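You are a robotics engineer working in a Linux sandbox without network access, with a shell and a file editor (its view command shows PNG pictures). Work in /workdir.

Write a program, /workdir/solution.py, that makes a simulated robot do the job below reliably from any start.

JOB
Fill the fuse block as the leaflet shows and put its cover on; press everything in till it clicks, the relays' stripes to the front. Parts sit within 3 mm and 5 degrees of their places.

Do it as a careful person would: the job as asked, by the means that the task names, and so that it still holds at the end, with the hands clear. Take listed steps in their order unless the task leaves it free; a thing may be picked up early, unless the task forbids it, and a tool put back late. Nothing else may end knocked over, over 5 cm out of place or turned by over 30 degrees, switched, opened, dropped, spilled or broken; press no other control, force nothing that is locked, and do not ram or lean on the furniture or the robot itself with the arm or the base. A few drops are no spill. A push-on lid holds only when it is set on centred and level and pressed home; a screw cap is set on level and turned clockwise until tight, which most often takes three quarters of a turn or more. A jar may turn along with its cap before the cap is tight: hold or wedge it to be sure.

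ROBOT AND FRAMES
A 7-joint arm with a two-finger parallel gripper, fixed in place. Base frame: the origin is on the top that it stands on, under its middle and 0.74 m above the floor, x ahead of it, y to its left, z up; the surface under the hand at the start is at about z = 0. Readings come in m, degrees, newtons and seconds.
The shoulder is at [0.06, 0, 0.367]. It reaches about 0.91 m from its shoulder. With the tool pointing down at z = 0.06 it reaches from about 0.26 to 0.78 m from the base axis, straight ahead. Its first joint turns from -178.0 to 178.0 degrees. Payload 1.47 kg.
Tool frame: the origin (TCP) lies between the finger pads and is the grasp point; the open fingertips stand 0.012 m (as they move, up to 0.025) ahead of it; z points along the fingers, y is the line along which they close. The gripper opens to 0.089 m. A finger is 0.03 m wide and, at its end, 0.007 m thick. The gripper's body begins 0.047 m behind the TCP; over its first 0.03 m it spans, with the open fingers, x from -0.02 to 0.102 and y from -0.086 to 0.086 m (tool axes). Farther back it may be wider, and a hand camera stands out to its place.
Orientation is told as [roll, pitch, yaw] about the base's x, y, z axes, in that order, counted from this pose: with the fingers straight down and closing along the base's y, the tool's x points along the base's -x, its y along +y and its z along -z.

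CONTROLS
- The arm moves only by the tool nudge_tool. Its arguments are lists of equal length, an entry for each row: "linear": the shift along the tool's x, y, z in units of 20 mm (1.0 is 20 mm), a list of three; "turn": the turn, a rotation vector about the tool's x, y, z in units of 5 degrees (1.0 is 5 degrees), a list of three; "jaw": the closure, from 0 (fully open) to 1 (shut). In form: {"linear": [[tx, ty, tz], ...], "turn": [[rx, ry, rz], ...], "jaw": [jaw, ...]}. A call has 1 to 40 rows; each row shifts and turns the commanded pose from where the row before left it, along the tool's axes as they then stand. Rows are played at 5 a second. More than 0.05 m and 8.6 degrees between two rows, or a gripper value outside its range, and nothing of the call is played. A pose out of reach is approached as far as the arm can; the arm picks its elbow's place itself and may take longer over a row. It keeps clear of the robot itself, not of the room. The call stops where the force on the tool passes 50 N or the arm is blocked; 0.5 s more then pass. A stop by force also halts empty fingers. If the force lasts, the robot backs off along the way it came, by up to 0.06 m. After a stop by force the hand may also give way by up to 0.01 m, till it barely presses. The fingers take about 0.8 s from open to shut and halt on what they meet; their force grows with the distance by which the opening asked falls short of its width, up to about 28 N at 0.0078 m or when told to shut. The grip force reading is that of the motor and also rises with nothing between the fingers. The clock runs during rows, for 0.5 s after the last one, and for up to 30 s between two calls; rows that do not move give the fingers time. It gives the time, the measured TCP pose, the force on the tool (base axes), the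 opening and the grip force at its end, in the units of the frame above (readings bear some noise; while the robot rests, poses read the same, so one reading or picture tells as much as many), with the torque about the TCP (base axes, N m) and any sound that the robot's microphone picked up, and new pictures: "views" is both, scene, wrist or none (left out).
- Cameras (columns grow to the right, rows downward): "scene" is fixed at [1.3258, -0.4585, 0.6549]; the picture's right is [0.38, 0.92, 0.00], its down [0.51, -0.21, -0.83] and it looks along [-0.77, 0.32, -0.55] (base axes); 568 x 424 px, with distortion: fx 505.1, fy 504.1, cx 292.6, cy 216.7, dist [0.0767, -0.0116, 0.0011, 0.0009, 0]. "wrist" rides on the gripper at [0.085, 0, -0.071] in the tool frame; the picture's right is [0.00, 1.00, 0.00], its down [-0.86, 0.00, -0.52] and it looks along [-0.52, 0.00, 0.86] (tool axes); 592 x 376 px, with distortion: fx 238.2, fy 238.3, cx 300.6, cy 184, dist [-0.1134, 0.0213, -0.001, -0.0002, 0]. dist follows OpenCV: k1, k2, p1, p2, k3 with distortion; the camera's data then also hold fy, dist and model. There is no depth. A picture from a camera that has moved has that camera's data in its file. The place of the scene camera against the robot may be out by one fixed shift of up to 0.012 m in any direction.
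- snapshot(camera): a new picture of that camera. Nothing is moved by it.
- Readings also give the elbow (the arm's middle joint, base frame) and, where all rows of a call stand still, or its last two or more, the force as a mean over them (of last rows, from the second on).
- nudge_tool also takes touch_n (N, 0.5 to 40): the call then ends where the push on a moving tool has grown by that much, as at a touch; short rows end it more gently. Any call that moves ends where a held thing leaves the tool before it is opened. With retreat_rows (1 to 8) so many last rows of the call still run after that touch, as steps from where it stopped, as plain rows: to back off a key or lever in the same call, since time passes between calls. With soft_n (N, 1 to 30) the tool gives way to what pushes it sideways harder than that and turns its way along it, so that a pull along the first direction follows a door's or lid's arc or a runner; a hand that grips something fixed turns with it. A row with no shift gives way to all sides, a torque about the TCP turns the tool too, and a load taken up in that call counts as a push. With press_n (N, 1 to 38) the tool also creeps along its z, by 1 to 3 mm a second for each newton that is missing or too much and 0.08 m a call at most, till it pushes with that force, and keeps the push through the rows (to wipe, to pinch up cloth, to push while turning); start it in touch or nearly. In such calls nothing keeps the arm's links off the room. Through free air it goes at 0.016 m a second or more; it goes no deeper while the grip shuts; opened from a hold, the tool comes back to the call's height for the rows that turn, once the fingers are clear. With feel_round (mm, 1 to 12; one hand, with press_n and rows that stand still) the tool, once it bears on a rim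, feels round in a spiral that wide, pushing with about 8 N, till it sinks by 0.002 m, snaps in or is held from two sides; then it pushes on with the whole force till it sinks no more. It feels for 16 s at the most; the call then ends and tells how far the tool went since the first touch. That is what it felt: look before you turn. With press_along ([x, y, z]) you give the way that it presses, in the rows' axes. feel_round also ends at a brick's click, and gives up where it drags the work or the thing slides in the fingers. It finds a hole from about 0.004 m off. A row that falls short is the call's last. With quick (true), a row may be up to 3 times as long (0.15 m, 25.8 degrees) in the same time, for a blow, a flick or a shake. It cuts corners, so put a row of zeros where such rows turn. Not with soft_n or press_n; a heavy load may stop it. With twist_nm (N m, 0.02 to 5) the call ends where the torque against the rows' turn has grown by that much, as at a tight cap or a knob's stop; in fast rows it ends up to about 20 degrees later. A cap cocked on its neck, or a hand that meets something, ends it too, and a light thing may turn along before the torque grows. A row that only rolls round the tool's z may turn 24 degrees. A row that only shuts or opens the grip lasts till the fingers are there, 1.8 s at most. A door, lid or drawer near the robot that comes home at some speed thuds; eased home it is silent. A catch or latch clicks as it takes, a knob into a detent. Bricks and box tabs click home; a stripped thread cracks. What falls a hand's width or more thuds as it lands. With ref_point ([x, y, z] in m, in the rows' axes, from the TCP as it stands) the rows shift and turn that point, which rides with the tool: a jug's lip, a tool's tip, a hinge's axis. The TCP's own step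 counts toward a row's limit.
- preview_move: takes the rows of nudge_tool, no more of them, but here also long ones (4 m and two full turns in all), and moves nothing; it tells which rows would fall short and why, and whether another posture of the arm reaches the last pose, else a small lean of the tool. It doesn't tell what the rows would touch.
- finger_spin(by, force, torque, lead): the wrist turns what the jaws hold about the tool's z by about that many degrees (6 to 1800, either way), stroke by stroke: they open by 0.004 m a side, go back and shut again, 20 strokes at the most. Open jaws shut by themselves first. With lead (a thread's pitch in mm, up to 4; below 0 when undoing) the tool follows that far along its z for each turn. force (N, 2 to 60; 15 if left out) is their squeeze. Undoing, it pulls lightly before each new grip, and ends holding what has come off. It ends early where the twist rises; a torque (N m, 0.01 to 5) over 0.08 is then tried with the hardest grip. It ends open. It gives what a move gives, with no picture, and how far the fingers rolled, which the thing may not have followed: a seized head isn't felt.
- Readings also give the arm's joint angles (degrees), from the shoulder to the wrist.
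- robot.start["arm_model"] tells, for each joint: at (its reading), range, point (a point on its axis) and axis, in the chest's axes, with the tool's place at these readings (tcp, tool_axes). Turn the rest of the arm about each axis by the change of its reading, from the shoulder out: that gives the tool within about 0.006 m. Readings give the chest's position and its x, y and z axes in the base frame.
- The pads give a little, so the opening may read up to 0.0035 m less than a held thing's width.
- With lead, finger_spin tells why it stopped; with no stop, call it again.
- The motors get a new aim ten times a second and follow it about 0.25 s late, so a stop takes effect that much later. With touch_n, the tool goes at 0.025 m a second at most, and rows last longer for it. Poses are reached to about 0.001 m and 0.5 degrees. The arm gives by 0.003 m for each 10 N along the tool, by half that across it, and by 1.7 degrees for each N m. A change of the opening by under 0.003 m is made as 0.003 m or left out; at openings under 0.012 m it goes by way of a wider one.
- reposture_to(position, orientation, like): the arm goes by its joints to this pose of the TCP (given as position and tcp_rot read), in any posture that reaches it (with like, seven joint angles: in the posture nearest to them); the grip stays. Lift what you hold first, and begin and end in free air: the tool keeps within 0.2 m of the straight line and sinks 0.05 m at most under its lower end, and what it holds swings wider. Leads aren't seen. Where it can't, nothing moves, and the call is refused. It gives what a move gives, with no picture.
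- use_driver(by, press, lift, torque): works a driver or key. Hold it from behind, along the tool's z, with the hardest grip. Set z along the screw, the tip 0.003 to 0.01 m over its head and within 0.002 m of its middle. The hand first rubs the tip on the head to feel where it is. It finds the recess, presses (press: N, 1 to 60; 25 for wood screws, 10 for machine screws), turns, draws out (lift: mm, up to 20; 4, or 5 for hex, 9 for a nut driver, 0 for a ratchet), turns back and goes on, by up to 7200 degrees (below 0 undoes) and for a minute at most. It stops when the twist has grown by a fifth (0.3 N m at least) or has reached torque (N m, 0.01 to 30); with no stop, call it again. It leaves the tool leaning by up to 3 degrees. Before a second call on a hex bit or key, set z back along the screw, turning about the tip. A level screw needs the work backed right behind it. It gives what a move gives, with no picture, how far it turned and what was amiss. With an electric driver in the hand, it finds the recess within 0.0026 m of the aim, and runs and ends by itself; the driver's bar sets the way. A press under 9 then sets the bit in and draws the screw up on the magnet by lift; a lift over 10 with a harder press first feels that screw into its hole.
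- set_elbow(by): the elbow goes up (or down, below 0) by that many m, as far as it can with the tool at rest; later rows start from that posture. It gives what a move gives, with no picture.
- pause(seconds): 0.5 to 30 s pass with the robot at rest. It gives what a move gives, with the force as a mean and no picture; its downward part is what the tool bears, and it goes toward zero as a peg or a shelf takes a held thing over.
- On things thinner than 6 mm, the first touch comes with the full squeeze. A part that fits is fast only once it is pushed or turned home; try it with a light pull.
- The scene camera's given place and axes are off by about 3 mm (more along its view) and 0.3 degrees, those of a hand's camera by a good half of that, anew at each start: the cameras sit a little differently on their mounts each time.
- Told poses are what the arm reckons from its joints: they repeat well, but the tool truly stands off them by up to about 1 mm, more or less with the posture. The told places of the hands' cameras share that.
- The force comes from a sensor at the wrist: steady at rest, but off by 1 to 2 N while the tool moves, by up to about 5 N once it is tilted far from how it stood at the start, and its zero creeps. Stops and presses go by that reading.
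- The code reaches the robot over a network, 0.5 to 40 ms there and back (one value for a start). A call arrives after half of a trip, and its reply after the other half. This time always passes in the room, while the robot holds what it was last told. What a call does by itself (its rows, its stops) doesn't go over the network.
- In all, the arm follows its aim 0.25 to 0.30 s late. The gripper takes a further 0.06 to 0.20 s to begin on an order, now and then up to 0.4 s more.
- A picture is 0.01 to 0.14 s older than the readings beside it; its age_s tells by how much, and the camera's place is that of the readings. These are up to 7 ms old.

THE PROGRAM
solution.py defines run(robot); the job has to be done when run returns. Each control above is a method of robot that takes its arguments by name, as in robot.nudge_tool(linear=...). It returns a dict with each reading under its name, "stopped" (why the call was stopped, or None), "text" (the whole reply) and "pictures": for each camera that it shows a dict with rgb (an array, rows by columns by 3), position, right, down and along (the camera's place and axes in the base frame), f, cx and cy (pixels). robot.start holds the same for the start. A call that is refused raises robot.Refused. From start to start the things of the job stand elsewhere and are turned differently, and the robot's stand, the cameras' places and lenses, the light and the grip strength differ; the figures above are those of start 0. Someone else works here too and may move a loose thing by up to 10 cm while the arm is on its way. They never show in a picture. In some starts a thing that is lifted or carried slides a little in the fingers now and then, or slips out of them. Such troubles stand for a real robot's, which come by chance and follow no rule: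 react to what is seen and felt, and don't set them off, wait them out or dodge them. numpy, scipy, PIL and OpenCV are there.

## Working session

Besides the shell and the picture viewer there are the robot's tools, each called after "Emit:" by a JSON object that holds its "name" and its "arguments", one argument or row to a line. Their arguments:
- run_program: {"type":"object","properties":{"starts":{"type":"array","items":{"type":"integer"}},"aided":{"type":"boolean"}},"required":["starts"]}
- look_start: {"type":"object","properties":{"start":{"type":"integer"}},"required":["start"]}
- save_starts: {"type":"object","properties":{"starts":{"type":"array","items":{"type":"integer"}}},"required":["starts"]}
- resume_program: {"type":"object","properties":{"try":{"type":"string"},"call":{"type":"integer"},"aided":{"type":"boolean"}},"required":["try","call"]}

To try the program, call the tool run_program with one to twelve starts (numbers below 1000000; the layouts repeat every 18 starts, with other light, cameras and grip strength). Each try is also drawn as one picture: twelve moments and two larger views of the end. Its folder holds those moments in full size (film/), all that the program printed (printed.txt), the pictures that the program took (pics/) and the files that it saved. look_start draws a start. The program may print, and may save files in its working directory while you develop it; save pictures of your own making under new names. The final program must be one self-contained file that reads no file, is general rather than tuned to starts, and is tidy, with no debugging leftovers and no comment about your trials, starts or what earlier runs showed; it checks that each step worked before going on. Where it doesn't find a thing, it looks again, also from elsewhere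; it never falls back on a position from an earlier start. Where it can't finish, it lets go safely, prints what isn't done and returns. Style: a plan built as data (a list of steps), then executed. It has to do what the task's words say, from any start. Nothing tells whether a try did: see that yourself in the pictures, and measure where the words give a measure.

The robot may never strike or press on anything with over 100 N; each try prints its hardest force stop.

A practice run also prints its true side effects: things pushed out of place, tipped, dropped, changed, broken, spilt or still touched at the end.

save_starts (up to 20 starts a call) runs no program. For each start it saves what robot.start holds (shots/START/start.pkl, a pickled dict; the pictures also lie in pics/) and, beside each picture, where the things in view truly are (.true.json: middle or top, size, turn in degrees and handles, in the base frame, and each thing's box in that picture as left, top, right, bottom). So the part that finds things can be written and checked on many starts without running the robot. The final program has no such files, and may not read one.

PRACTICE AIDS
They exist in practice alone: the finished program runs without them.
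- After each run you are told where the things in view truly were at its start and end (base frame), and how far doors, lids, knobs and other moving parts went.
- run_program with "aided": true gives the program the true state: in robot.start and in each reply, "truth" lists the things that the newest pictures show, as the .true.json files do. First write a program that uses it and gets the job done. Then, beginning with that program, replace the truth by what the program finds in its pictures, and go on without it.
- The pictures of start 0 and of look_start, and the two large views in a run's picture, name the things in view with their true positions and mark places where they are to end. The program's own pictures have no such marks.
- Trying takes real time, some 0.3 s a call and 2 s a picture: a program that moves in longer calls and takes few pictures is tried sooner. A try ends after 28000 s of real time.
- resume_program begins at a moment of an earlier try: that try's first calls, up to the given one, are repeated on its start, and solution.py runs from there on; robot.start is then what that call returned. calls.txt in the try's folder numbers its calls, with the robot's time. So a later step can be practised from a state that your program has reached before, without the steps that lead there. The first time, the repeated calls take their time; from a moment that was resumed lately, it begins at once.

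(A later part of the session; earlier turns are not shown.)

```bash
cd /workdir && cat src/3_planner.py src/4_arm.py
```

```text
# ---------------------------------------------------------------- planning

CARRY_Z = 78.0


@dataclass(eq=False)
class Grasp:
    tool: np.ndarray
    width: float
    cost: float


@dataclass(eq=False)
class Reach:
    """A tool pose, and the pose in free air from which it is approached in a straight line."""
    pose: np.ndarray
    hover: np.ndarray
    joints: np.ndarray
    opening: float
    cost: float


@dataclass(eq=False)
class Transfer:
    grasp: Grasp
    pick: Reach
    put: Reach
    goal: np.ndarray
    final: bool = False


def grasps(kind, up, widths, leans, offsets, heights):
    """Grasps of a resting part, as tool poses in its frame, with the best first.

    widths maps each closing axis to a cost. A positive lean puts the camera low. The fingertips' leading corner
    stands by the offset ahead of the part's middle, and by the height over the underside of its body.
    """
    found = []
    for (axis, axis_cost), sign, (lean, lean_cost), offset, height in itertools.product(
            widths.items(), (1, -1), leans.items(), offsets, heights):
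        across = sign * np.eye(3)[axis]
        ahead = np.cross(across, up)
        axes = np.column_stack([ahead, across, up]) @ tool_axes(0, lean)
        span = np.ptp(np.vstack([box.corners() for box in kind.boxes(np.eye(4))[:2 if axis == 2 else 1]])[:, axis])
        middle = (kind.half[axis] - span / 2) * np.eye(3)[axis]
        tip = tip_z(span)
        lead, low = (axes @ (15 * share, 0, tip) for share in (np.clip(lean / 30, -1, 1), np.sign(lean)))
        place = (middle + ahead * (offset * (np.sign(lean) or 1) - lead @ ahead)
                 + up * (height - kind.half @ np.abs(up) - low @ up))
        cost = axis_cost + lean_cost + 0.1 * (offsets.index(offset) + heights.index(height))
        found.append(Grasp(frame(place, axes), span, cost))
    return sorted(found, key=lambda grasp: grasp.cost)


def either_way(costs):
    return {sign * lean: cost for lean, cost in costs.items() for sign in (1, -1)}


def toward_pins(found):
    return [grasp for grasp in found if grasp.tool[2, 2] < 0]


UPRIGHT_LEANS = either_way({0: 0, 15: 0.6, 30: 1.5})
LIFTING_LEANS = either_way({0: 0, 20: 0.2, 35: 0.4, 50: 0.6})
# Grasps with which a part may be stood up or plugged in, and grasps that only serve to move it.
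FIRM_GRASPS = {
    (FUSE, 'lying'): toward_pins(grasps(FUSE, Y, {0: 0}, {-55: 0, -48: 0.5, -62: 0.5}, (-4, -7), (1.2,))),
    (FUSE, 'standing'): grasps(FUSE, Z, {1: 0, 0: 0.5}, UPRIGHT_LEANS, (0,), (10,)),
    (RELAY, 'lying'): toward_pins(grasps(RELAY, Y, {0: 0}, {-50: 0, -58: 0.3, -42: 0.5, 40: 1}, (-3, -7), (4, 9))),
    (RELAY, 'standing'): grasps(RELAY, Z, {0: 0, 1: 0.1}, UPRIGHT_LEANS, (0,), (8,)),
    (RELAY, 'inverted'): grasps(RELAY, -Z, {0: 0, 1: 0}, {-50: 0}, (-3,), (4,)),
    (COVER, 'standing'): grasps(COVER, Z, {0: 0, 1: 0.5}, UPRIGHT_LEANS, (0,), (2.5,)),
}
LOOSE_GRASPS = {
    (FUSE, 'lying'): grasps(FUSE, Y, {0: 0, 2: 0.8}, LIFTING_LEANS, (0, 6, -6, 13, -13), (1.2, 3)),
    (RELAY, 'lying'): grasps(RELAY, Y, {0: 0, 2: 1.5}, LIFTING_LEANS, (0, 7, -7, 14, -14), (6, 14)),
}


class Planner:
    """Finds postures, grasps and paths that keep clear of everything that is known."""

    def __init__(self, world, part=None, margin=2.0):
        self.world, self.part, self.margin = world, part, margin
        self.things = Obstacles(world.boxes(without=part))
        self.everything = Obstacles(world.boxes(without=part) + [TABLE])
        self.room = Obstacles([box for box in world.boxes() if box is not STAND[2]] + [TABLE])
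        self.column = Obstacles(STAND[2:3])
        self.known = {}

    def arm_gap(self, joints):
        links, pose = forward(joints)
        limb, wrist = arm_balls(links)
        palm = carry(pose, PALM)
        own = np.linalg.norm(palm[:, None, :3] - limb[:, :3], axis=2) - palm[:, 3:] - 45
        shoulder = np.linalg.norm(palm[:, :3] - SHOULDER, axis=1) - palm[:, 3] - 95
        return min(self.room.gap(np.vstack([limb, wrist])), self.column.gap(np.vstack([limb[2:], wrist])) + 15,
                   own.min(), shoulder.min(), *(np.abs(joints - barred).max() - 8 for barred in self.world.barred))

    def posture(self, pose, near=None):
        """The best collision-free joints for a pose; with near, only those close to these joints."""
        joints = postures(pose)
        if near is None:
            costs = awkwardness(joints)
        else:
            joints = joints[np.abs(joints - near).max(1) < 32]
            costs = ((joints - near) ** 2).sum(1)
        for i in np.argsort(costs)[:60:4]:
            if self.arm_gap(joints[i]) > 4:
                return joints[i]
        return None

    def reach(self, pose, opening, held=None, margin=1.5):
        """How to bring the hand to a pose, or None. held: balls of what it carries, in the tool frame."""
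        hand = hand_balls(opening)
        placed = carry(pose, hand)
        if (placed[:, 2] - placed[:, 3]).min() < -0.5 or self.things.gap(placed) < margin:
            return None
        load = hand if held is None else np.vstack([hand, held])
        rise = max(40.0, CARRY_Z - apply(pose, load[:, :3])[:, 2].min())
        backward = -pose[:3, 2] if held is None and -pose[2, 2] > 0.5 else None
        for way in (Z * rise, Z * rise / 2, None if backward is None else backward * 70):
            if way is None:
                continue
            hover = moved(pose, way)
            swept = np.vstack([carry(moved(pose, way * share), hand) for share in np.linspace(0.1, 1, 7)])
            if self.things.gap(swept) < margin or self.things.gap(carry(hover, load)) < 4:
                continue
            joints = self.posture(pose)
            if joints is None or awkwardness(joints) > 3:
                return None
            above = self.posture(hover, near=joints)
            if above is not None:
                return Reach(pose, hover, above, opening, float(awkwardness(joints)))
        return None

    def pick(self, pose, grasp):
        for spare, cost in ((13, 0), (7, 0.7)):
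            found = self.reach(pose @ grasp.tool, grasp.width + spare, margin=self.margin)
            if found:
                found.cost += cost
                return found
        return None

    def load(self, grasp):
        boxes = self.part.kind.boxes(inverse(grasp.tool))
        return balls_of(np.vstack([box.shell(max(box.half) * 0.7) for box in boxes]))

    def put(self, goal, grasp, spare):
        key = goal.tobytes(), grasp
            self.known[key] = self.reach(goal @ grasp.tool, grasp.width + spare, self.load(grasp), margin=1.0)

    def best_transfer(self, pose, choices, goals, spare):
        """The cheapest way to bring the part from a pose to one of the goals in one grasp."""
        best, least = None, np.inf
        for grasp in choices:
            if grasp.cost >= least - 0.8:
                break
            key = pose.tobytes(), grasp, 'pick'
                self.known[key] = self.pick(pose, grasp)
            pick = self.known[key]
            for goal in goals if pick else ():
                put = self.put(goal, grasp, spare)
                if put and grasp.cost + pick.cost + put.cost < least:
                    best, least = Transfer(grasp, pick, put, goal), grasp.cost + pick.cost + put.cost
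        return best

    def open_spots(self):
        """A few free places on the table that the arm reaches with ease."""
        spots = apply(self.world.bench, grid(range(-400, 401, 20), range(-300, 121, 20), (12,)))
        needed = 125 if self.part.kind is COVER else 45
        room = self.things.gaps(balls_of(spots), needed + 60)
        distance = np.linalg.norm(spots[:, :2] - SHOULDER[:2], axis=1)
        merit = (room - 0.6 * np.maximum(np.abs(distance - 430) - 50, 0)
                 - 0.08 * np.linalg.norm(spots - self.world.bench[:3, 3], axis=1))
        chosen = []
        for i in np.argsort(-merit):
            if room[i] > needed and all(np.linalg.norm(spots[i] - other) > 90 for other in chosen):
                chosen.append(spots[i])
                if len(chosen) == 3:
                    break
        return chosen

    def stops(self):
        """Groups of poses in which the part can be set down to be gripped anew."""
        kind, spots = self.part.kind, self.open_spots()
        rests = {FUSE: [LYING], RELAY: [np.eye(3), LYING], COVER: [np.eye(3)]}[kind]
        groups = [[frame((*spot[:2], kind.resting_z(rest)), rot(2, yaw) @ rest) for yaw in range(0, 360, 30)]
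                  for rest in rests for spot in spots]
        if kind is FUSE:
            groups += [[self.world.holder @ level(x, y, HOLDER_Z + FUSE.half[2], turn) for turn in FUSE.turns]
                       for x, y in HOLDER_SLOTS]
        return groups

    def route(self, socket):
        """The first transfer of the shortest chain of transfers that ends in the socket, or None."""
        kind, stops, results = self.part.kind, self.stops(), {}
        seats = [moved(seat, Z * 5) for seat in self.world.seats(socket)]

        def search(pose, depth):
            key = pose.tobytes(), depth
            if key not in results:
                results[key] = via_stop(pose, depth) if depth else direct(pose)
            return results[key]

        def direct(pose):
            if kind is RELAY and rest_of(pose) != 'standing':
                return None
            found = self.best_transfer(pose, FIRM_GRASPS.get((kind, rest_of(pose)), []), seats, 4)
            if found:
                found.final = True
            return found

        def via_stop(pose, depth):
            rest = rest_of(pose)
            for group in stops:
                same = rest_of(group[0]) == rest
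                goals = [goal for goal in group if search(goal, depth - 1)]
                if rest == 'inverted':
                    goals = [goal @ level(0, 0, 0, roll) for goal in goals for roll in (0, 90, 180, 270)]
                choices = (same and LOOSE_GRASPS.get((kind, rest))) or FIRM_GRASPS.get((kind, rest), [])
                found = goals and self.best_transfer(pose, choices, goals, 10)
                if found:
                    return found
            return None

        if self.can_pick(self.part.pose):
            for depth in range(self.part.leaning, 4):
                found = search(self.part.pose, depth)
                if found:
                    return found
        return None

    def can_pick(self, pose):
        return any(self.pick(pose, grasp) for table in (FIRM_GRASPS, LOOSE_GRASPS)
                   for grasp in table.get((self.part.kind, rest_of(pose)), []))

    def lay_down(self, grasp):
        """How to put the part that is held on the table, or None."""
        for group in self.stops():
            rolls = (0, 90, 180, 270) if self.part.kind is RELAY else self.part.kind.turns
            puts = [(self.put(goal @ level(0, 0, 0, roll), grasp, 10), goal @ level(0, 0, 0, roll))
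                    for goal in group for roll in rolls]
            puts = [entry for entry in puts if entry[0]]
            if puts:
                return Transfer(grasp, None, *min(puts, key=lambda entry: entry[0].cost))
        return None

    def touches(self, point, leans, now):
        """Ways to bring the shut fingertips onto a point from above, with the best first."""
        for lean in leans:
            found = []
            for heading, angle in itertools.product(range(0, 360, 30), {lean, -lean}):
                axes = tool_axes(heading, angle)
                found.append(self.reach(frame(point - axes @ (15 * np.sign(angle), 0, tip_z(0)), axes), 0))
            yield from sorted(filter(None, found), key=lambda reach: reach.cost + np.abs(reach.joints - now).max() / 90)

    def drag(self, now):
        """How to slide the part with the fingertips to where it can be gripped: (reach, shift), or None."""
        part, shell, hand = self.part, self.part.shell(), hand_balls(0)
        walls = Obstacles([box for box in self.world.boxes(without=part) if box.half != TABS.half])
        least = min(walls.gap(shell) - 1, 6)
        ways = []
        for length, heading in itertools.product((60, 100, 140) if part.kind is COVER else (15, 30, 45, 70), range(0, 360, 15)):
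            way = rot(2, heading) @ (length, 0, 0)
            gaps = [walls.gap(shell + (*way * share, 0)) for share in np.linspace(0.1, 1, 10)]
            if min(gaps) >= least and gaps[-1] > 5:
                nearer = -np.linalg.norm(part.place[:2] + way[:2] - SHOULDER[:2]) if part.kind is COVER else 0
                ways.append((gaps[-1] - 0.2 * length + 0.5 * nearer, way))
        for _, way in sorted(ways, key=lambda entry: -entry[0])[:24]:
            if not self.can_pick(moved(part.pose, way)):
                continue
            point = part.place + Z * (part.kind.half @ np.abs(part.pose[2, :3].round()))
            if part.kind is COVER:
                point = part.place - Z * part.kind.half[2] + 45 * way / np.linalg.norm(way)
            for reach in self.touches(point, (0, 20, 35, 50), now):
                course = [moved(reach.pose, way * share) for share in np.linspace(0, 1, 6)]
                if (self.things.gap(np.vstack([carry(pose, hand) for pose in course + [moved(reach.hover, way)]])) > self.margin
                        and all(self.posture(pose) is not None for pose in course)):
                    return reach, way
        return None

    def path(self, start, goal, load):
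        """Joint waypoints from start to goal for the hand and what it holds (load: balls in the tool frame)."""
        def state(joints):
            pose = forward(joints)[1]
            balls = carry(pose, load)
            gap = min(self.arm_gap(joints) + 8, self.everything.gap(balls))
            return pose, np.array([gap, (balls[:, 2] - balls[:, 3]).min()])

        ends = [state(start), state(goal)]

        def free(a, b):
            count = 2 + int(max(np.abs(b - a).max() / 3, apart(forward(a)[1], forward(b)[1]) / 12))
            for joints in np.random.default_rng(0).permutation(np.linspace(a, b, count)):
                pose, have = state(joints)
                need = np.min([(14, CARRY_Z - 10)] + [had - 3 + 0.25 * apart(pose, end) for end, had in ends], axis=0)
                if (have < need).any():
                    return False
            return True

        def raised(joints, pose):
            higher = (self.posture(moved(pose, Z * rise), near=joints) for rise in (130, 60))
            return next((other for other in higher if other is not None and free(joints, other)), joints)

        if free(start, goal):
            return self.short_swings(start, goal)
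        a, b = raised(start, ends[0][0]), raised(goal, ends[1][0])
        random = np.random.default_rng(0)
        routes = [[start, a, goal], [start, b, goal], [start, a, b, goal]]
        for spread in np.linspace(0.2, 1.5, 150):
            via = a + (b - a) * random.uniform(0.2, 0.8, 7) + spread * random.normal((0, -15, 0, -10, 0, 0, 0), 20)
            routes.append([start, a, np.clip(via, JOINT_LOW, JOINT_HIGH), b, goal])
        for route in routes:
            legs = [(p, q) for p, q in zip(route, route[1:]) if p is not q]
            if all(free(*leg) for leg in sorted(legs, key=lambda leg: leg[0] is start or leg[1] is goal)):
                return [joints for leg in legs for joints in self.short_swings(*leg)]
        return None

    def short_swings(self, a, b):
        """Splits a joint move into pieces in which the tool neither sags nor swings out far."""
        places = np.array([forward(joints)[1][:3, 3] for joints in np.linspace(a, b, 9)])
        line = np.linspace(places[0], places[-1], 9)
        if np.linalg.norm(places - line, axis=1).max() < 140 and places[:, 2].min() > line[:, 2].min() - 25:
            return [b]
        return self.short_swings(a, (a + b) / 2) + self.short_swings((a + b) / 2, b)

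    def viewpoints(self, target, distance, mount, now, headings=range(0, 360, 30), slants=(0, 15, 30, 45)):
        """Joints from which the hand's camera sees a point, with the best first."""
        found, hand = [], hand_balls(FULL_OPENING)
        for heading, slant in itertools.product(headings, slants):
            axes = tool_axes(heading, slant - 23)
            sight = tool_axes(heading, slant)[:, 2]
            pose = frame(target - sight * distance - axes @ mount[:3, 3], axes)
            balls = carry(pose, hand)
            pose = moved(pose, sight / sight[2] * max(0, CARRY_Z - (balls[:, 2] - balls[:, 3]).min()))
            line = balls_of(np.linspace(target - 45 * sight, (pose @ mount)[:3, 3], 12))
            if self.everything.gap(carry(pose, hand)) < 16 or self.things.gap(line) < 10:
                continue
            joints = postures(pose)
            if len(joints):
                costs = awkwardness(joints) + np.abs(joints - now).max(1) / 150 + (slant - slants[0]) / 15
                found.append((costs.min(), heading, slant, pose))
        for _, _, _, pose in sorted(found, key=lambda entry: entry[:3]):
            joints = self.posture(pose)
            if joints is not None:
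                yield joints


# ---------------------------------------------------------------- the robot's controls

def camera_pose(shot):
    left, _, right = np.linalg.svd(np.column_stack([shot['right'], shot['down'], shot['along']]))
    return frame(np.array(shot['position']) * 1000, left @ right)


class Arm:
    """The robot's calls in millimetres and poses. aim is the commanded pose, pose the measured one."""

    def __init__(self, robot):
        self.robot, self.opening, self.clicks = robot, FULL_OPENING, 0
        self.read(robot.start)
        self.aim = self.pose
        self.told_mount = inverse(self.pose) @ camera_pose(robot.start['pictures']['wrist'])
        self.mount = self.told_mount

    def read(self, reply):
        axes = Rotation.from_euler('xyz', reply['tcp_rot'], degrees=True).as_matrix() @ FINGERS_DOWN
        self.pose = frame(np.array(reply['position']) * 1000, axes)
        self.joints = np.array(reply['joint angles'])
        self.force = np.array(reply['ft_force'])
        self.width = reply['gripper_width'] * 1000
        self.stopped = reply.get('stopped')
        self.clicks += any(word in str(reply.get('heard')) for word in ('snap', 'click'))

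    def rows(self, linear, turn, **options):
        jaw = [float(np.clip(1 - self.opening / FULL_OPENING, 0, 1))] * len(linear)
        try:
            self.read(self.robot.nudge_tool(linear=(np.array(linear) / 20).tolist(), turn=(np.array(turn) / 5).tolist(),
                                            jaw=jaw, **options))
        except self.robot.Refused as refusal:
            raise Trouble(f'a move was refused: {refusal}') from refusal

    def move(self, target, step=20.0, touch=None):
        """Goes straight to a pose; with touch (N) it stops at a contact, and tells whether it did."""
        shift, turn = target[:3, 3] - self.aim[:3, 3], turn_between(self.aim, target)
        count = int(np.clip(np.ceil(max(np.linalg.norm(shift) / step, np.linalg.norm(turn) / 6)), 1, 39))
        linear = [shift @ nudged(self.aim, np.r_[0, 0, 0, turn * i / count])[:3, :3] / count for i in range(count)]
        self.rows(linear + [np.zeros(3)], [turn / count] * count + [np.zeros(3)], **({'touch_n': touch} if touch else {}))
        self.aim = frame(self.pose[:3, 3], target[:3, :3]) if self.stopped else target
        return bool(self.stopped)

    def shift(self, by, **options):
        return self.move(moved(self.aim, by), **options)

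    def settle(self, target):
        """Takes out what the arm falls short of a pose sideways."""
        error = (target[:3, 3] - self.pose[:3, 3]) * (1, 1, 0)
        if 0.45 < np.linalg.norm(error) < 4:
            self.shift(error)

    def swing(self, joints):
        """Goes by the joints to a posture, and tells whether it got there."""
        target = forward(joints)[1]
        angles = Rotation.from_matrix(target[:3, :3] @ FINGERS_DOWN).as_euler('xyz', degrees=True)
        try:
            self.read(self.robot.reposture_to(position=(target[:3, 3] / 1000).tolist(), orientation=angles.tolist(),
                                              like=joints.tolist()))
        except self.robot.Refused:
            return False
        arrived = not self.stopped and apart(self.pose, target) < 5
        self.aim = target if arrived else self.pose
        return arrived

    def grip(self, opening):
        """Drives the fingers to an opening; 0 squeezes."""
        if opening != self.opening:
            self.opening = opening
            self.rows(np.zeros((2, 3)), np.zeros((2, 3)))

    def picture(self):
        shot = self.robot.snapshot(camera='wrist')['pictures']['wrist']
        tool = frame(self.pose[:3, 3], camera_pose(shot)[:3, :3] @ self.told_mount[:3, :3].T)
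        return Picture(shot, tool @ self.mount, tool, self.width)
```

```bash
cd /workdir && cat src/7_worker.py dev/t2.py dev/hook.py dev/calls.py
```

```text
# ---------------------------------------------------------------- looking

SURVEY = [(330, 0), (60, 0), (-230, 40), (-130, -140)]
WIDER_SURVEY = [(150, -200), (-330, -120), (-280, 190), (0, 140), (250, 180), (420, -150), (-100, -280), (480, 80)]


class Looker:
    """Moves the hand through free air and finds out where things are."""

    def __init__(self, robot):
        self.robot, self.arm, self.world = robot, Arm(robot), World()
        self.held, self.grasp = None, None
        self.pictures, self.layout = [], {}

    def swing(self, joints):
        """Goes to a posture, in smaller pieces where the robot refuses. A posture that it keeps refusing is barred."""
        if self.arm.swing(joints):
            return True
        if self.arm.stopped:
            raise Trouble(f'the arm was stopped: {self.arm.stopped}')
        if np.abs(joints - self.arm.joints).max() < 15:
            self.world.barred.append(joints)
            return False
        return self.swing((self.arm.joints + joints) / 2) and self.swing(joints)

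    def travel(self, joints):
        for _ in range(4):
            planner = Planner(self.world, self.held)
            load = hand_balls(max(self.arm.opening, self.arm.width))
            if self.held:
                load = np.vstack([load, planner.load(self.grasp)])
            route = planner.path(self.arm.joints, joints, load)
            if route is None:
                break
            if all(self.swing(waypoint) for waypoint in route):
                return
        raise Trouble('the arm found no way')

    def view(self, target, distance, **options):
        """A picture of a point from about that distance, or None where there is no such view."""
        views = Planner(self.world).viewpoints(target, distance, self.arm.mount, self.arm.joints, **options)
        for joints in itertools.islice(views, 4):
            try:
                self.travel(joints)
            except Trouble:
                continue
            self.arm.grip(FULL_OPENING)
            return self.arm.picture()
        return None

    def look_at(self, target, distance, **options):
        picture = self.view(target, distance, **options)
        if picture:
            observe(self.world, picture)
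        return picture

    def on_bench(self, x, y, z=0.0):
        return apply(self.world.bench, (x, y, z))

    def overviews(self):
        """Pictures that may show the block: those at hand first, then some from high places round the robot."""
        scene = self.robot.start['pictures']['scene']
        yield Picture(scene, camera_pose(scene))
        yield self.arm.picture()
        for bearing in (0, 50, -50, 100, -100):
            self.world.bench = None
            yield self.view(rot(2, bearing) @ (450, 0, 330), 200)

    def find_block(self):
        self.arm.shift(Z * max(0.0, 370 - self.arm.pose[2, 3]), step=30)
        for overview in filter(None, self.overviews()):
            score, self.world.bench = rough_bench(overview)
            if score > 0.35 and self.measure_block():
                return
        raise Trouble('the block was not found')

    def measure_block(self):
        """Fits the block and the camera's mount to close pictures taken from different sides."""
        picture = self.view(self.on_bench(-40, -20), 340)
        score, bench = rough_bench(picture) if picture else (0, None)
        if score < 0.35:
            return False
        self.world.bench, self.pictures = bench, [picture]
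        first = heading_of(-picture.tool[:3, 0])
        for x, y, turn in ((-110, 10, 0), (0, 0, 90), (20, 0, 180), (-60, 0, 270), (0, 0, 45), (0, 0, 225)):
            picture = self.view(self.on_bench(x, y, DECK_Z), 170, headings=first + turn + np.array([0, 25, -25]), slants=(0, 15))
            self.pictures += [picture] if picture else []
            if len(self.pictures) >= 4:
                bench, holder, mount, agreeing = calibrate(self.pictures, bench, self.arm.told_mount)
                if agreeing >= 40:
                    self.world.bench, self.world.holder, self.arm.mount = bench, holder, mount
                    self.pictures = [picture.remounted(mount) for picture in self.pictures]
                    return True
        return False

    def read_leaflet(self):
        fan = heading_of(self.world.bench[:, 1]) + np.array([0, 30, -30, 60, -60])
        for x in (30, -140, 200, -50, 110):
            picture = self.view(self.on_bench(x, 130, 90), 260, headings=fan, slants=(30, 45, 15))
            self.pictures += [picture] if picture else []
            score, leaflet = locate_leaflet(self.pictures, self.world.bench)
            if score < 0.9:
                continue
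            self.world.leaflet = leaflet
            panel = leaflet @ SHEET_PLANE @ PLAN_VIEW
            for slants in ((45, 30), (30, 15)):
                picture = self.view(panel[:3, 3] + panel[:3, 2] * 20, 190, headings=fan, slants=slants)
                reading = picture and read_plan_view(picture, leaflet)
                if reading:
                    self.world.white, self.layout = reading
                    return
            self.world.leaflet = None
        raise Trouble('the leaflet could not be read')

    def survey(self):
        for picture in self.pictures:
            observe(self.world, picture)
        for x, y in SURVEY:
            self.look_at(self.on_bench(x, y), 340)

    def inspect(self, part):
        """Measures a part from close by, and tells whether it is there."""
        pictures, options = [], {}
        for _ in range(3):
            picture = self.look_at(part.place, 260 if part.kind is COVER else 190, **options)
            if part not in self.world.parts:
                return False
            if picture:
                pictures.append(picture)
                if measure(self.world, pictures, part) and convincing(picture, part.colour, part.pose):
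                    return True
                options = {'headings': heading_of(-picture.tool[:3, 0]) + np.array([90, -90, 60, -60, 120, -120, 180]),
                           'slants': (25, 15, 35)}
                if len(pictures) > 1 and sum(convincing(seen, part.colour, part.pose) for seen in pictures) > 1:
                    return True
        if any(convincing(seen, part.colour, part.pose) for seen in pictures):
            return True
        self.world.parts.remove(part)
        return False

    def find(self, colour, near):
        """A loose part of a colour, freshly measured. It is looked for round a place first, then everywhere."""
        for target in [None, near] + [self.on_bench(x, y) for x, y in SURVEY + WIDER_SURVEY + SURVEY[::-1]]:
            if target is not None:
                self.look_at(target * (1, 1, 0), 300)
            for _ in range(4):
                loose = [part for part in self.world.parts if part.colour == colour and not part.seated]
                part = min(loose, key=lambda part: np.linalg.norm(part.place - near) + 300 / part.sightings ** 2, default=None)
                if part is None:
                    break
                near = part.place
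                if self.inspect(part):
                    return part
        raise Lost(f'no loose {colour} {KIND_OF[colour].name} was found')



def _wrap(cls, name, fmt=None):
    f = getattr(cls, name)
    def g(s, *a, **k):
        old = getattr(s.arm, 'tag', ''); s.arm.tag = name
        try: r = f(s, *a, **k)
        finally: s.arm.tag = old
        if fmt: log(name, fmt(s, r, *a))
        return r
    setattr(cls, name, g)
def _b3(s, pose): return apply(inverse(s.world.bench), pose[:3, 3])
def _terr(s, part):
    mid = apply(part.pose, (0, 0, {FUSE: -6.35, RELAY: -5.5, COVER: -20.5}[part.kind]))
    T = [np.array(t['centre']) * 1e3 for t in s.robot.truth or [] if part.kind.name in t['name']]
    return min((mid - c for c in T), key=np.linalg.norm) if T else ''
def _now(): return next(e[2]['t'] for e in _LOG[::-1] if e[2] and 't' in e[2])
_wrap(Looker, 'read_leaflet', lambda s, r: (_b3(s, s.world.leaflet), ''.join(c[:2] for c in s.layout.values()), _now()))
_wrap(Looker, 'survey', lambda s, r: ' '.join('%s%d' % (p.colour, p.sightings) for p in s.world.parts))
_wrap(Looker, 'inspect', lambda s, r, p: '%s %s %s %s%s err %s' % (r, p.colour, rest_of(p.pose), _b3(s, p.pose), ' LEAN' * p.leaning, _terr(s, p)))
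_wrap(Worker, 'pick', lambda s, r, p, t: 'w%.0f/%.1f lean %.0f final %s goal %s d %s' % (t.grasp.width, s.arm.width, np.degrees(np.arcsin(-t.pick.pose[2, 0])), t.final, rest_of(t.goal), s.grasp.tool[:3, 3] - t.grasp.tool[:3, 3]))
for _n in ('check_grip', 'stands_in', 'set_down', 'press_home', 'plug_in', 'recover'): _wrap(Worker, _n, (lambda s, r, *a: r) if _n in ('stands_in', 'recover') else None)
_wrap(Worker, 'drag', lambda s, r, p, m: _b3(s, p.pose))
_wrap(Worker, 'fit', lambda s, r, k: '%s DONE t=%.0f' % (k.name, _now()))
Worker.note = lambda s, t: log('TROUBLE', t)
_loc = Likeness.locate
def _l(s, picture, expected):
    r = _loc(s, picture, expected); _PICS[-1].update(expected=expected, colour=_W[0].held.colour); a, b, p = s.last
    log('  inhand %.0f %.0f' % (a, b), (inverse(expected) @ p)[:3, 3], turn_between(expected, p), 'SLID' * (r is not expected))
    return r
Likeness.locate = _l
_st = still_there
def still_there(picture, colour, pose):
    r = _st(picture, colour, pose); _PICS[-1].update(expected=pose, colour=colour)
    log('  there', r, 'clar %.2f' % clarity(picture, KIND_OF[colour], pose), 'share %.2f' % (colour_share(picture, colour, pose[None])[0] if colour in picture.shares else -1))
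    return r
_shift = Arm.shift
def _sh(s, by, **k):
    f0 = s.force; r = _shift(s, by, **k); tag = getattr(s, 'tag', '')
    if tag == 'plug_in' and k.get('touch'): log('  peck', r, 'z %.1f' % (_W[0].held_pose()[2, 3] - _W[0].held.kind.seat_z), 'F', s.force - f0)
    if tag == 'set_down' and k.get('touch'): log('  down', r, 'z %.1f' % _W[0].held_pose()[2, 3], 'F', s.force - f0)
    if tag == 'press_home': _PR.append('%.1f/%.0f%s' % (s.pose[2, 3] - tip_z(0), s.force[2], '*' * bool(_LOG[-1][2].get('heard'))))
    if tag == 'press_home' and k.get('touch') == 2.5: log('  press', ' '.join(_PR)); _PR.clear()
    return r
Arm.shift = _sh; _PR = []; _W = []
_init = Looker.__init__
def _i(s, robot): _init(s, robot); _W.append(s)
Looker.__init__ = _i
_run = run
def run(robot):
    try: _run(_Spy(robot))
    except Exception: log(_tb.format_exc())
    _pickle.dump([(p.colour, p.pose, p.seated) for p in _W[0].world.parts], open('parts.pkl', 'wb'))
    _dump(_W[0]); log('END', _now())
print = lambda *a: log('PRINT', *a)


# ======== development hook (not part of the final program)
import pickle as _pickle, time as _time, builtins as _b, traceback as _tb
_OUT = open('out.txt', 'w')
_LOG, _PICS = [], []
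np.set_printoptions(precision=1, suppress=True, linewidth=200)
def log(*a): _b.print('#%d' % len(_LOG), *a, file=_OUT, flush=True)
class _Spy:
    def __init__(s, robot): s._r, s.start, s.Refused, s.truth = robot, robot.start, robot.Refused, robot.start.get('truth')
    def __getattr__(s, name):
        def call(**k):
            try: r = getattr(s._r, name)(**k)
            except s.Refused as e:
                _LOG.append((name, k, None)); log('REFUSED', name, str(e)[:200]); raise
            if r.get('truth'): s.truth = r['truth']
            _LOG.append((name, k, {a: ({n: {x: y for x, y in p.items() if x != 'rgb'} for n, p in b.items()} if a == 'pictures' else b) for a, b in r.items() if a != 'text'}))
            if name == 'reposture_to':
                dq = np.abs(np.array(r['joint angles']) - k['like']).max()
                if dq > 20 or r['stopped']: log('swing off', dq, r['stopped'], np.array(k['like']), r['joint angles'])
            elif r.get('heard') and 'snap' not in str(r['heard']): log('heard', r['heard'])
            return r
        return call
_picture = Arm.picture
def _pic(s):
    p = _picture(s); p.n = len(_LOG)
    _PICS.append(dict(n=len(_LOG), tool=p.tool, mount=s.mount, told=s.told_mount, opening=p.opening, shot=_LOG[-1][2]['pictures']['wrist'], truth=_LOG[-1][2].get('truth'),
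                      png=cv2.imencode('.png', p.rgb.astype(np.uint8)[..., ::-1])[1], tag=getattr(s, 'tag', '')))
    return p
Arm.picture = _pic
_calibrate = calibrate
def calibrate(*a):
    r = _calibrate(*a); e = inverse(a[2]) @ r[2]; h = inverse(r[0]) @ r[1]
    log('calib', len(a[0]), 'bench', r[0][:3, 3].round(2).tolist(), round(heading_of(r[0][:, 0]), 2), 'holder', h[:2, 3], 'mount', e[:3, 3], turn_between(a[2], r[2]).round(2).tolist(), 'agree', r[3])
    return r
def _dump(w):
    _pickle.dump(dict(log=_LOG, pics=_PICS, bench=w.world.bench, holder=w.world.holder, leaflet=w.world.leaflet, white=w.world.white, mount=w.arm.mount), open('log.pkl', 'wb'))
# usage: calls.py run a b : calls with pose in the bench frame
from off import *
D=pickle.load(open('runs/'+sys.argv[1]+'/log.pkl','rb'));B=inverse(D['bench'])
for i in range(int(sys.argv[2])-1,int(sys.argv[3])):
    n,k,r=D['log'][i]
    if r is None: print(i+1,n,'refused');continue
    if 'position' not in r: print(i+1,n);continue
    ax=B[:3,:3]@Rotation.from_euler('xyz',r['tcp_rot'],degrees=True).as_matrix()@FINGERS_DOWN
    print(i+1,n[:5],k.get('touch_n',''),'t%.0f'%r['t'],apply(B,np.array(r['position'])*1e3),'hd%.1f ln%.1f rl%.1f'%(heading_of(np.cross(ax[:,1],Z)),np.degrees(np.arcsin(-ax[2,0])),np.degrees(ax[2,1])),'F',B[:3,:3]@r['ft_force'],'w%.1f'%(r['gripper_width']*1e3),str(r['stopped'] or '')[:int(sys.argv[4]) if len(sys.argv)>4 else 30],r.get('heard') or '')
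```

```bash
cd /workdir && ls runs | tail -8; grep -v "inhand\|there True" runs/014_start0/out.txt | cut -c1-170 | sed -n 4,200p
```

```text
013_start12
013_start7
014_start0
014_start12
014_start13
014_start17
014_start5
014_start7
#23 inspect True grey lying [255.3 -13.4  14.6] err [-0.9 -0.4  0. ]
#30 pick w28/28.1 lean 0 final False goal lying d [0.  0.7 0.6]
#35   down True z 13.9 F [0.3 0.  1. ]
#40 inspect True grey lying [-119.8 -259.8   14.6] err [ 0.2 -0.4  0. ]
#47 pick w28/28.1 lean -50 final False goal standing d [0.  1.5 0.3]
#55   down True z 23.2 F [-0.4  0.5  0.1]
#60 inspect True grey standing [-120.1 -259.7   24.1] err [0.1 0.5 0. ]
#67 pick w28/28.1 lean -0 final True goal standing d [-0.  -0.2  0.2]
#75   peck True z 5.6 F [-0.4 -0.3  0.3]
#78 stands_in True
#90   press 57.9/1 57.8/4 57.7/8 57.4/12 56.9/15 54.1/13 52.4/14* 52.7/1
#91 fit R1 DONE t=143
#94 inspect True purple standing [175.   92.   30.5] err [ 0.1 -1.3 -0.6]
#101 pick w28/28.1 lean -0 final True goal standing d [ 0.  -0.2 -0.2]
#108   peck True z 5.8 F [ 0.2 -0.7 -1.5]
#111 stands_in True
#125   press 58.4/0 58.4/4 58.3/8 57.9/11 57.7/13 57.3/17 56.8/19 56.4/22 52.6/17* 52.4/0
#126 fit R2 DONE t=187
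#129 inspect True black standing [175.   30.   30.5] err [-0.2 -1.3 -0.6]
#136 pick w28/28.1 lean -0 final True goal standing d [ 0.  -0.2  0. ]
#142   peck True z 6.7 F [-0.4  0.2  0.6]
#145 stands_in True
#162   press 59.9/0 59.9/3 59.9/6 59.4/9 57.8/10 57.6/13 57.7/16 57.3/19 56.7/21 56.4/24 56.1/26 52.4/22* 52.4/-0
#163 fit R3 DONE t=232
#167 inspect True green lying [-77.2 133.3   5. ] err [-0.1  0.4  0.5]
#177 pick w29/29.2 lean -48 final True goal standing d [ 0.   0.3 -0.1]
#187   peck True z 5.1 F [0.3 0.6 0.6]
#190 stands_in True
#203   press 54.6/-0 54.5/4 54.4/9 54.3/13 53.7/16 53.3/18 52.8/21 49.2/16* 49.3/0
#204 fit F1 DONE t=289
#209 inspect True blue lying [-119.7    1.2    7.8] LEAN err [-0.3  0.1 -1.1]
#216 pick w34/34.4 lean 2 final False goal lying d [ 0.9  0.3 -0. ]
#221   down True z 4.0 F [ 0.2 -0.1  0.6]
#227 inspect True blue lying [-120.4 -261.     5. ] err [-0.5  0.2  0.5]
#235 pick w29/29.2 lean -55 final True goal standing d [0.  0.9 1.5]
#237 REFUSED reposture_to it found no way there; nothing moved
#244   peck True z 12.2 F [-0.1 -0.2  0.1]
#248   peck True z 12.2 F [-0.2  0.   0.4]
#251   peck True z 6.1 F [ 1.6 -0.3 -4.6]
#254 stands_in True
#269   press 55.5/-0 55.5/4 55.3/8 55.0/8 54.2/13 53.8/16 53.5/18 53.0/21 52.6/24 48.7/20* 49.1/-0
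#270 fit F2 DONE t=388
#274 inspect True yellow lying [ -58.3 -147.3    5. ] err [0.1 0.2 0.5]
#282 pick w29/29.2 lean -55 final True goal standing d [0.  0.6 1.2]
#289   peck True z 12.2 F [-0.1  0.3  0.7]
#292   peck True z 6.4 F [ 2.3 -0.3 -3.3]
#295 stands_in True
#311   press 56.1/0 56.0/3 55.3/6 55.0/8 54.9/12 54.6/13 53.9/17 53.4/19 53.1/23 52.6/26 48.9/20* 49.2/-0
#312 fit F3 DONE t=451
#318 inspect True orange lying [-29.7  85.7   3.9] LEAN err [ 0.5 -0.4 -0.1]
#322   there False clar 0.49 share 0.17
#323 TROUBLE the orange fuse is no longer where it was
#324 recover None
#330 inspect True orange lying [-30.1  85.7   5.8] LEAN err [ 0.1 -0.3  1.1]
#334   there False clar 0.37 share 0.32
#335 TROUBLE the orange fuse is no longer where it was
#336 recover None
#342 inspect True orange lying [-30.   85.6   4.4] LEAN err [ 0.1 -0.5  0.9]
#347   there False clar 0.31 share 0.00
#348 TROUBLE the orange fuse is no longer where it was
#349 recover None
#355 inspect True orange lying [-30.1  85.5   4.7] LEAN err [ 0.  -0.5  0. ]
#359   there False clar 0.27 share 0.26
#360 TROUBLE the orange fuse is no longer where it was
#361 recover None
#367 inspect True orange lying [-30.2  85.7   4.6] LEAN err [-0.  -0.3 -0. ]
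#371   there False clar 0.33 share 0.28
#372 TROUBLE the orange fuse is no longer where it was
#373 recover None
#379 inspect True orange lying [-30.2  85.6   5. ] LEAN err [-0.1 -0.4  0.3]
#383   there False clar 0.34 share 0.33
#384 TROUBLE the orange fuse is no longer where it was
#385 recover None
#391 inspect True orange lying [-30.2  85.8   3.1] LEAN err [-0.2 -0.2 -0.5]
#398 drag [-38.  114.5   3.1]
#402 inspect True orange lying [-37.5 112.5   5. ] err [-0.2 -0.5  0.5]
#412 pick w29/29.2 lean -48 final True goal standing d [0.  0.5 0.3]
#421   peck True z 5.6 F [0.6 0.8 0.1]
#424 stands_in True
#438   press 54.9/-1 54.8/3 54.7/6 54.7/9 54.4/12 54.2/14 53.5/16 53.0/20 49.4/16* 49.7/-1
#439 fit F4 DONE t=634
#443 inspect True red lying [ 39.3 137.7   5. ] err [0.2 0.3 0.5]
#451 pick w29/29.2 lean -0 final False goal lying d [0.  1.1 0.1]
#453 TROUBLE the part has slid too far in the fingers
#459   down True z -4.0 F [-0.1  0.2  0. ]
#461 recover None
#464 inspect True red lying [ -53.7 -182.9    5. ] err [ 0.4 -0.3  0.5]
#472 pick w29/29.2 lean -55 final True goal standing d [-0.   0.7  0.8]
#481   peck True z 5.1 F [ 0.6  0.1 -0.6]
#484 stands_in True
#497   press 54.6/-1 54.5/3 54.4/8 54.3/11 53.8/14 53.4/16 52.8/19 49.4/14* 49.3/-0
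#498 fit F5 DONE t=726
#503 inspect True yellow lying [-342.5  121.9    5. ] err [ 0.9 -0.4  0.5]
#514 TROUBLE the yellow fuse was not gripped
#515 recover None
#522 inspect True yellow lying [-342.2  127.4    5. ] err [ 0.1 -0.9  0.5]
#533 TROUBLE the yellow fuse was not gripped
#534 recover None
#541 inspect True yellow lying [-342.1  134.1    5. ] err [ 0.1 -0.2  0.5]
#552 TROUBLE the yellow fuse was not gripped
#553 recover None
#560 inspect True yellow lying [-341.2  139.6    5. ] err [ 0.1 -0.8  0.5]
#571 TROUBLE the yellow fuse was not gripped
#572 recover None
#579 inspect True yellow lying [-340.6  146.5    5. ] err [0.6 0.2 0.5]
#590 TROUBLE the yellow fuse was not gripped
#591 recover None
#597 inspect True yellow lying [-340.4  152.2    5. ] err [ 0.8 -0.1  0.5]
#607 TROUBLE the yellow fuse was not gripped
#608 recover None
#614 inspect True yellow lying [-340.2  160.     5. ] err [ 0.9 -0.3  0.5]
#624 TROUBLE the yellow fuse was not gripped
#625 recover None
#631 inspect True yellow lying [-340.2  166.1    5. ] err [ 1.  -0.2  0.5]
#641 TROUBLE the yellow fuse was not gripped
#642 recover None
#648 inspect True yellow lying [-340.1  172.1    5. ] err [ 1.1 -0.2  0.5]
#658 TROUBLE the yellow fuse was not gripped
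#659 recover None
#665 inspect True yellow lying [-340.2  177.9    5. ] err [ 0.9 -0.3  0.5]
#675 TROUBLE the yellow fuse was not gripped
#676 recover None
#681 inspect True yellow lying [-341.5  187.5    5. ] err [-0.5  0.2  0.5]
#690 TROUBLE the yellow fuse was not gripped
#691 recover None
#696 inspect True yellow lying [-341.9  193.6    5. ] err [-0.1  0.4  0.5]
#705 pick w34/34.4 lean -35 final False goal lying d [-0.2 -0.8  0. ]
#712   down True z 4.8 F [ 0.1 -0.1  0.2]
#717 inspect True yellow lying [ -59.3 -180.     5. ] err [-0.3 -0.2  0.5]
#727 pick w29/29.2 lean -55 final True goal standing d [0.  0.5 0.4]
#737   peck True z 8.4 F [0.2 1.  0.8]
#746 stands_in False
#746 TROUBLE the yellow fuse does not stand in its socket
#747 recover None
#753 inspect False yellow lying [-12.5 -28.4  35.6] LEAN err [  1.  -23.3   5.1]
#755 inspect True yellow lying [ -17.9 -116.     5. ] err [-0.7 -0.1  0.5]
#763 pick w29/29.2 lean -55 final True goal standing d [0.  0.7 1.1]
#764 REFUSED reposture_to it found no way there; nothing moved
#771   peck True z 8.3 F [-0.2  0.4  0.6]
#780 stands_in False
#780 TROUBLE the yellow fuse does not stand in its socket
#781 recover None
#787 inspect False yellow lying [-40.  -54.9   5. ] err [ 19.1  -6.8 -28.5]
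#789 inspect True yellow lying [ -19.1 -132.5    5. ] err [-0.5  0.   0.5]
#797 pick w29/29.2 lean 0 final False goal lying d [0.  0.5 0.4]
#802   down True z 4.5 F [0.  0.  0.7]
#808 inspect True yellow lying [ -59.8 -180.2    5. ] err [-0.6  0.7  0.5]
#816 pick w29/29.2 lean -55 final True goal standing d [-0.   0.9  0.6]
#824   peck True z 8.7 F [0.  0.2 1.4]
#833 stands_in False
#833 TROUBLE the yellow fuse does not stand in its socket
#834 recover None
#834 PRINT Stopped: the yellow fuse does not stand in its socket. Not done: fit the fuse in F6, fit the fuse in F7, fit the fuse in F8, put the cover on.
#836 END 1241.8
```

```bash
cd /workdir && for s in 5; do echo == $s; grep -v "inhand\|there True\|stands_in True\|  press \|  down\|recover None" runs/014_start$s/out.txt | cut -c1-150 | sed -n 4,200p; done
```

```text
== 5
#24 inspect True grey lying [ 88.9 -98.1  13.8] err [-0.9 -0.3  0. ]
#32 pick w28/28.0 lean -50 final False goal standing d [0.  1.  1.5]
#43 inspect True grey standing [-200.  -219.7   23.3] err [0.5 0.6 0. ]
#50 pick w28/28.0 lean -0 final True goal standing d [ 0.  -0.3  0.3]
#58   peck True z 6.1 F [ 0.7 -0.3 -2.4]
#76 fit R1 DONE t=123
#79 inspect True purple standing [175.   92.   30.5] err [ 0.1 -0.6  0.2]
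#86 pick w28/28.0 lean -0 final True goal standing d [-0.  -0.6  0.5]
#93   peck True z 8.2 F [-0.9  0.   2. ]
#97   peck True z 10.8 F [0.7 0.1 0.4]
#101   peck True z 11.2 F [-0.5  0.3  0.5]
#105   peck True z 11.1 F [0.2 0.3 1.1]
#108   peck True z 10.9 F [-0.3  0.   0.6]
#112   peck True z 11.0 F [-0.3  0.3  0.8]
#116   peck True z 11.1 F [ 0.5 -0.3  0.6]
#120   peck True z 11.0 F [-0.6  0.2  0.8]
#124   peck True z 11.0 F [0.1 0.1 1.3]
#128   peck True z 11.1 F [-0.3  0.   0.6]
#132   peck True z 10.9 F [-0.5 -0.4  0.9]
#136   peck True z 10.7 F [-0.3 -0.2  0.5]
#139   peck True z 10.9 F [-0.1  0.2  0.9]
#143   peck True z 10.8 F [-0.2  0.2  0.9]
#147   peck True z 10.8 F [-0.3  0.   0.7]
#151   peck True z 10.8 F [-0.3  0.1  0.9]
#155   peck True z 10.6 F [0.5 0.1 0.8]
#156 TROUBLE the purple relay did not find its slots
#167 inspect True purple standing [-138.5 -259.9   23.3] err [0.8 0.2 0. ]
#174 pick w28/28.0 lean -0 final True goal standing d [ 0.  -0.2 -0.3]
#182   peck True z 7.6 F [-0.9  0.2  1.5]
#203 fit R2 DONE t=291
#206 inspect True black standing [175.   30.   30.5] err [-0.  -0.6  0.2]
#213 pick w28/28.0 lean -0 final True goal standing d [ 0.  -0.1  1. ]
#219   peck True z 6.2 F [ 0.3 -0.1  0.1]
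#237 fit R3 DONE t=336
#240 inspect True green lying [ 98.8 106.4   4.3] err [-0.3 -0.6  0.5]
#248 pick w29/29.1 lean -0 final False goal lying d [-0.2  4.8 -1.1]
#249 swing off 63.0 the held thing left the tool; the commanded pose is now the measured one [-48.9  22.8  -1.3 129.    1.   28.2  69. ] [-29.7, 26.9,
#249 TROUBLE the arm was stopped: the held thing left the tool; the commanded pose is now the measured one
#253 inspect True green lying [-275.5  -90.2    4.3] err [-0.6 -0.3  0.5]
#261 pick w29/29.1 lean 20 final False goal lying d [ 0.  -0.1  0.6]
#272 inspect True green lying [-140.3 -260.6    4.3] err [0.2 0.  0.5]
#282 pick w29/29.1 lean -55 final True goal standing d [0.  0.3 0.4]
#291   peck True z 11.8 F [0.1 0.3 0.6]
#295   peck True z 11.7 F [-0.2 -0.1  0. ]
#299   peck True z 11.6 F [-0.2  1.   1.2]
#303   peck True z 11.3 F [-0.7 -0.2  1.1]
#307   peck True z 15.3 F [-0.4 -0.3  0.7]
#311   peck True z 11.5 F [-0.2  0.1  1.4]
#314   peck True z 11.4 F [-0.2  0.3  0.9]
#318   peck True z 11.5 F [-0.2 -0.5  0.7]
#322   peck True z 11.3 F [0.1 0.7 1.1]
#326   peck True z 11.4 F [0.2 0.1 1.3]
#330   peck True z 11.4 F [-0.2  1.1  1.2]
#334   peck True z 7.5 F [1.3 0.2 0.7]
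#343 stands_in False
#343 TROUBLE the green fuse does not stand in its socket
#348 inspect True green lying [-62.6 -27.5  37.5] LEAN err [-0.3 -0.4  2.2]
#355 pick w29/29.7 lean -6 final False goal lying d [-0.  -0.1 -0.6]
#366 inspect True green lying [-201.5 -220.3    4.3] err [-0.4 -0.   0.5]
#374 pick w29/29.1 lean -55 final True goal standing d [0.  0.2 0.3]
#376 REFUSED reposture_to it found no way there; nothing moved
#383   peck True z 9.7 F [0.1 0.5 1.4]
#392 stands_in False
#392 TROUBLE the green fuse does not stand in its socket
#395 inspect False green standing [-59.5  -6.   48.3] err [-0.5 12.   8.2]
#399 inspect True green lying [-59.  -24.3  36.7] LEAN err [-0.1 -0.2  1.5]
#406 TROUBLE the green fuse was not gripped
#412 inspect True green lying [-62.  -28.1  34.7] LEAN err [0.4 0.1 2.1]
#419 TROUBLE the green fuse was not gripped
#425 inspect True green lying [-48.2 -27.7  35. ] LEAN err [-0.2  0.5  1.3]
#432 drag [-46.9 -27.7  35. ]
#437 inspect True green lying [-44.7 -24.2  38.4] LEAN err [-0.7  0.1  1.2]
#443 TROUBLE the green fuse slipped out of the fingers
#447 inspect True green lying [  51.9 -271.3    4.3] err [-0.2  0.5  0.5]
#457 pick w29/29.1 lean -55 final True goal standing d [0.  0.5 1.1]
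#464 TROUBLE the part met something on its way down
#466 REFUSED reposture_to it found no way there; nothing moved
#478 inspect True green lying [-200.3 -220.5    4.3] err [0.4 0.1 0.5]
#486 pick w29/29.1 lean -55 final True goal standing d [0.  0.8 1. ]
#488 REFUSED reposture_to it found no way there; nothing moved
#493 TROUBLE the part met something on its way down
#495 REFUSED reposture_to it found no way there; nothing moved
#507 inspect True green lying [-200.5 -220.9    4.3] err [ 0.1 -0.2  0.5]
#515 pick w29/29.1 lean -55 final True goal standing d [0.  0.5 0.7]
#517 REFUSED reposture_to it found no way there; nothing moved
#522 TROUBLE the part met something on its way down
#524 REFUSED reposture_to it found no way there; nothing moved
#536 inspect True green lying [-200.1 -221.1    4.3] err [ 0.6 -0.4  0.5]
#544 pick w29/29.1 lean -55 final True goal standing d [0.  0.1 1.1]
#546 REFUSED reposture_to it found no way there; nothing moved
#551 TROUBLE the part met something on its way down
#553 REFUSED reposture_to it found no way there; nothing moved
#565 inspect True green lying [-199.7 -220.8    4.3] err [ 0.  -0.1  0.5]
#573 pick w29/29.1 lean -55 final True goal standing d [0.  0.1 1.3]
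#575 REFUSED reposture_to it found no way there; nothing moved
#580 TROUBLE the part met something on its way down
#582 REFUSED reposture_to it found no way there; nothing moved
#594 inspect True green lying [-200.2 -221.1    4.3] err [ 0.4 -0.4  0.5]
#602 pick w29/29.1 lean -55 final True goal standing d [0.  0.6 0.4]
#604 REFUSED reposture_to it found no way there; nothing moved
#609 TROUBLE the part met something on its way down
#611 REFUSED reposture_to it found no way there; nothing moved
#623 inspect True green lying [-200.6 -221.     4.3] err [-0.  -0.2  0.5]
#631 pick w29/29.1 lean -55 final True goal standing d [0.  0.3 0.9]
#633 REFUSED reposture_to it found no way there; nothing moved
#641   peck True z 19.4 F [ 2.7 -0.8 -7.5]
#645   peck True z 19.7 F [  5.9   4.6 -10.9]
#649   peck True z 19.1 F [ 0.9 -2.8 -8.2]
#652   peck True z 19.1 F [ 2.4  2.8 -6.5]
#655   peck True z 19.0 F [ 1.3 -0.5 -7.3]
#659   peck True z 19.5 F [  9.8   3.6 -10.7]
#663   peck True z 18.3 F [-0.5  0.1 -4.8]
#666   peck True z 18.3 F [ 8.3  2.7 -8.4]
#670   peck True z 18.9 F [ 10.9  -1.3 -10.6]
#673   peck True z 17.7 F [-0.7  0.1  1.1]
#677   peck True z 17.4 F [ 0.9 -2.1 -2.4]
#680   peck True z 15.0 F [-0.2  0.7  0.9]
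#684   peck True z 17.2 F [-0.1  0.5  1.2]
#688   peck True z 14.0 F [0.4 0.5 1. ]
#692   peck True z 17.8 F [-0.5 -0.6  0.6]
#695   peck True z 13.2 F [-0.6  0.3  0.7]
#698   peck True z 16.2 F [ 0.  -0.2  0.3]
#699 TROUBLE the green fuse did not find its slots
#699 PRINT Stopped: the green fuse did not find its slots. Not done: fit the fuse in F1, fit the fuse in F2, fit the fuse in F3, fit the fuse in F4, f
#701 REFUSED reposture_to it found no way there; nothing moved
#712 END 1025.9
```

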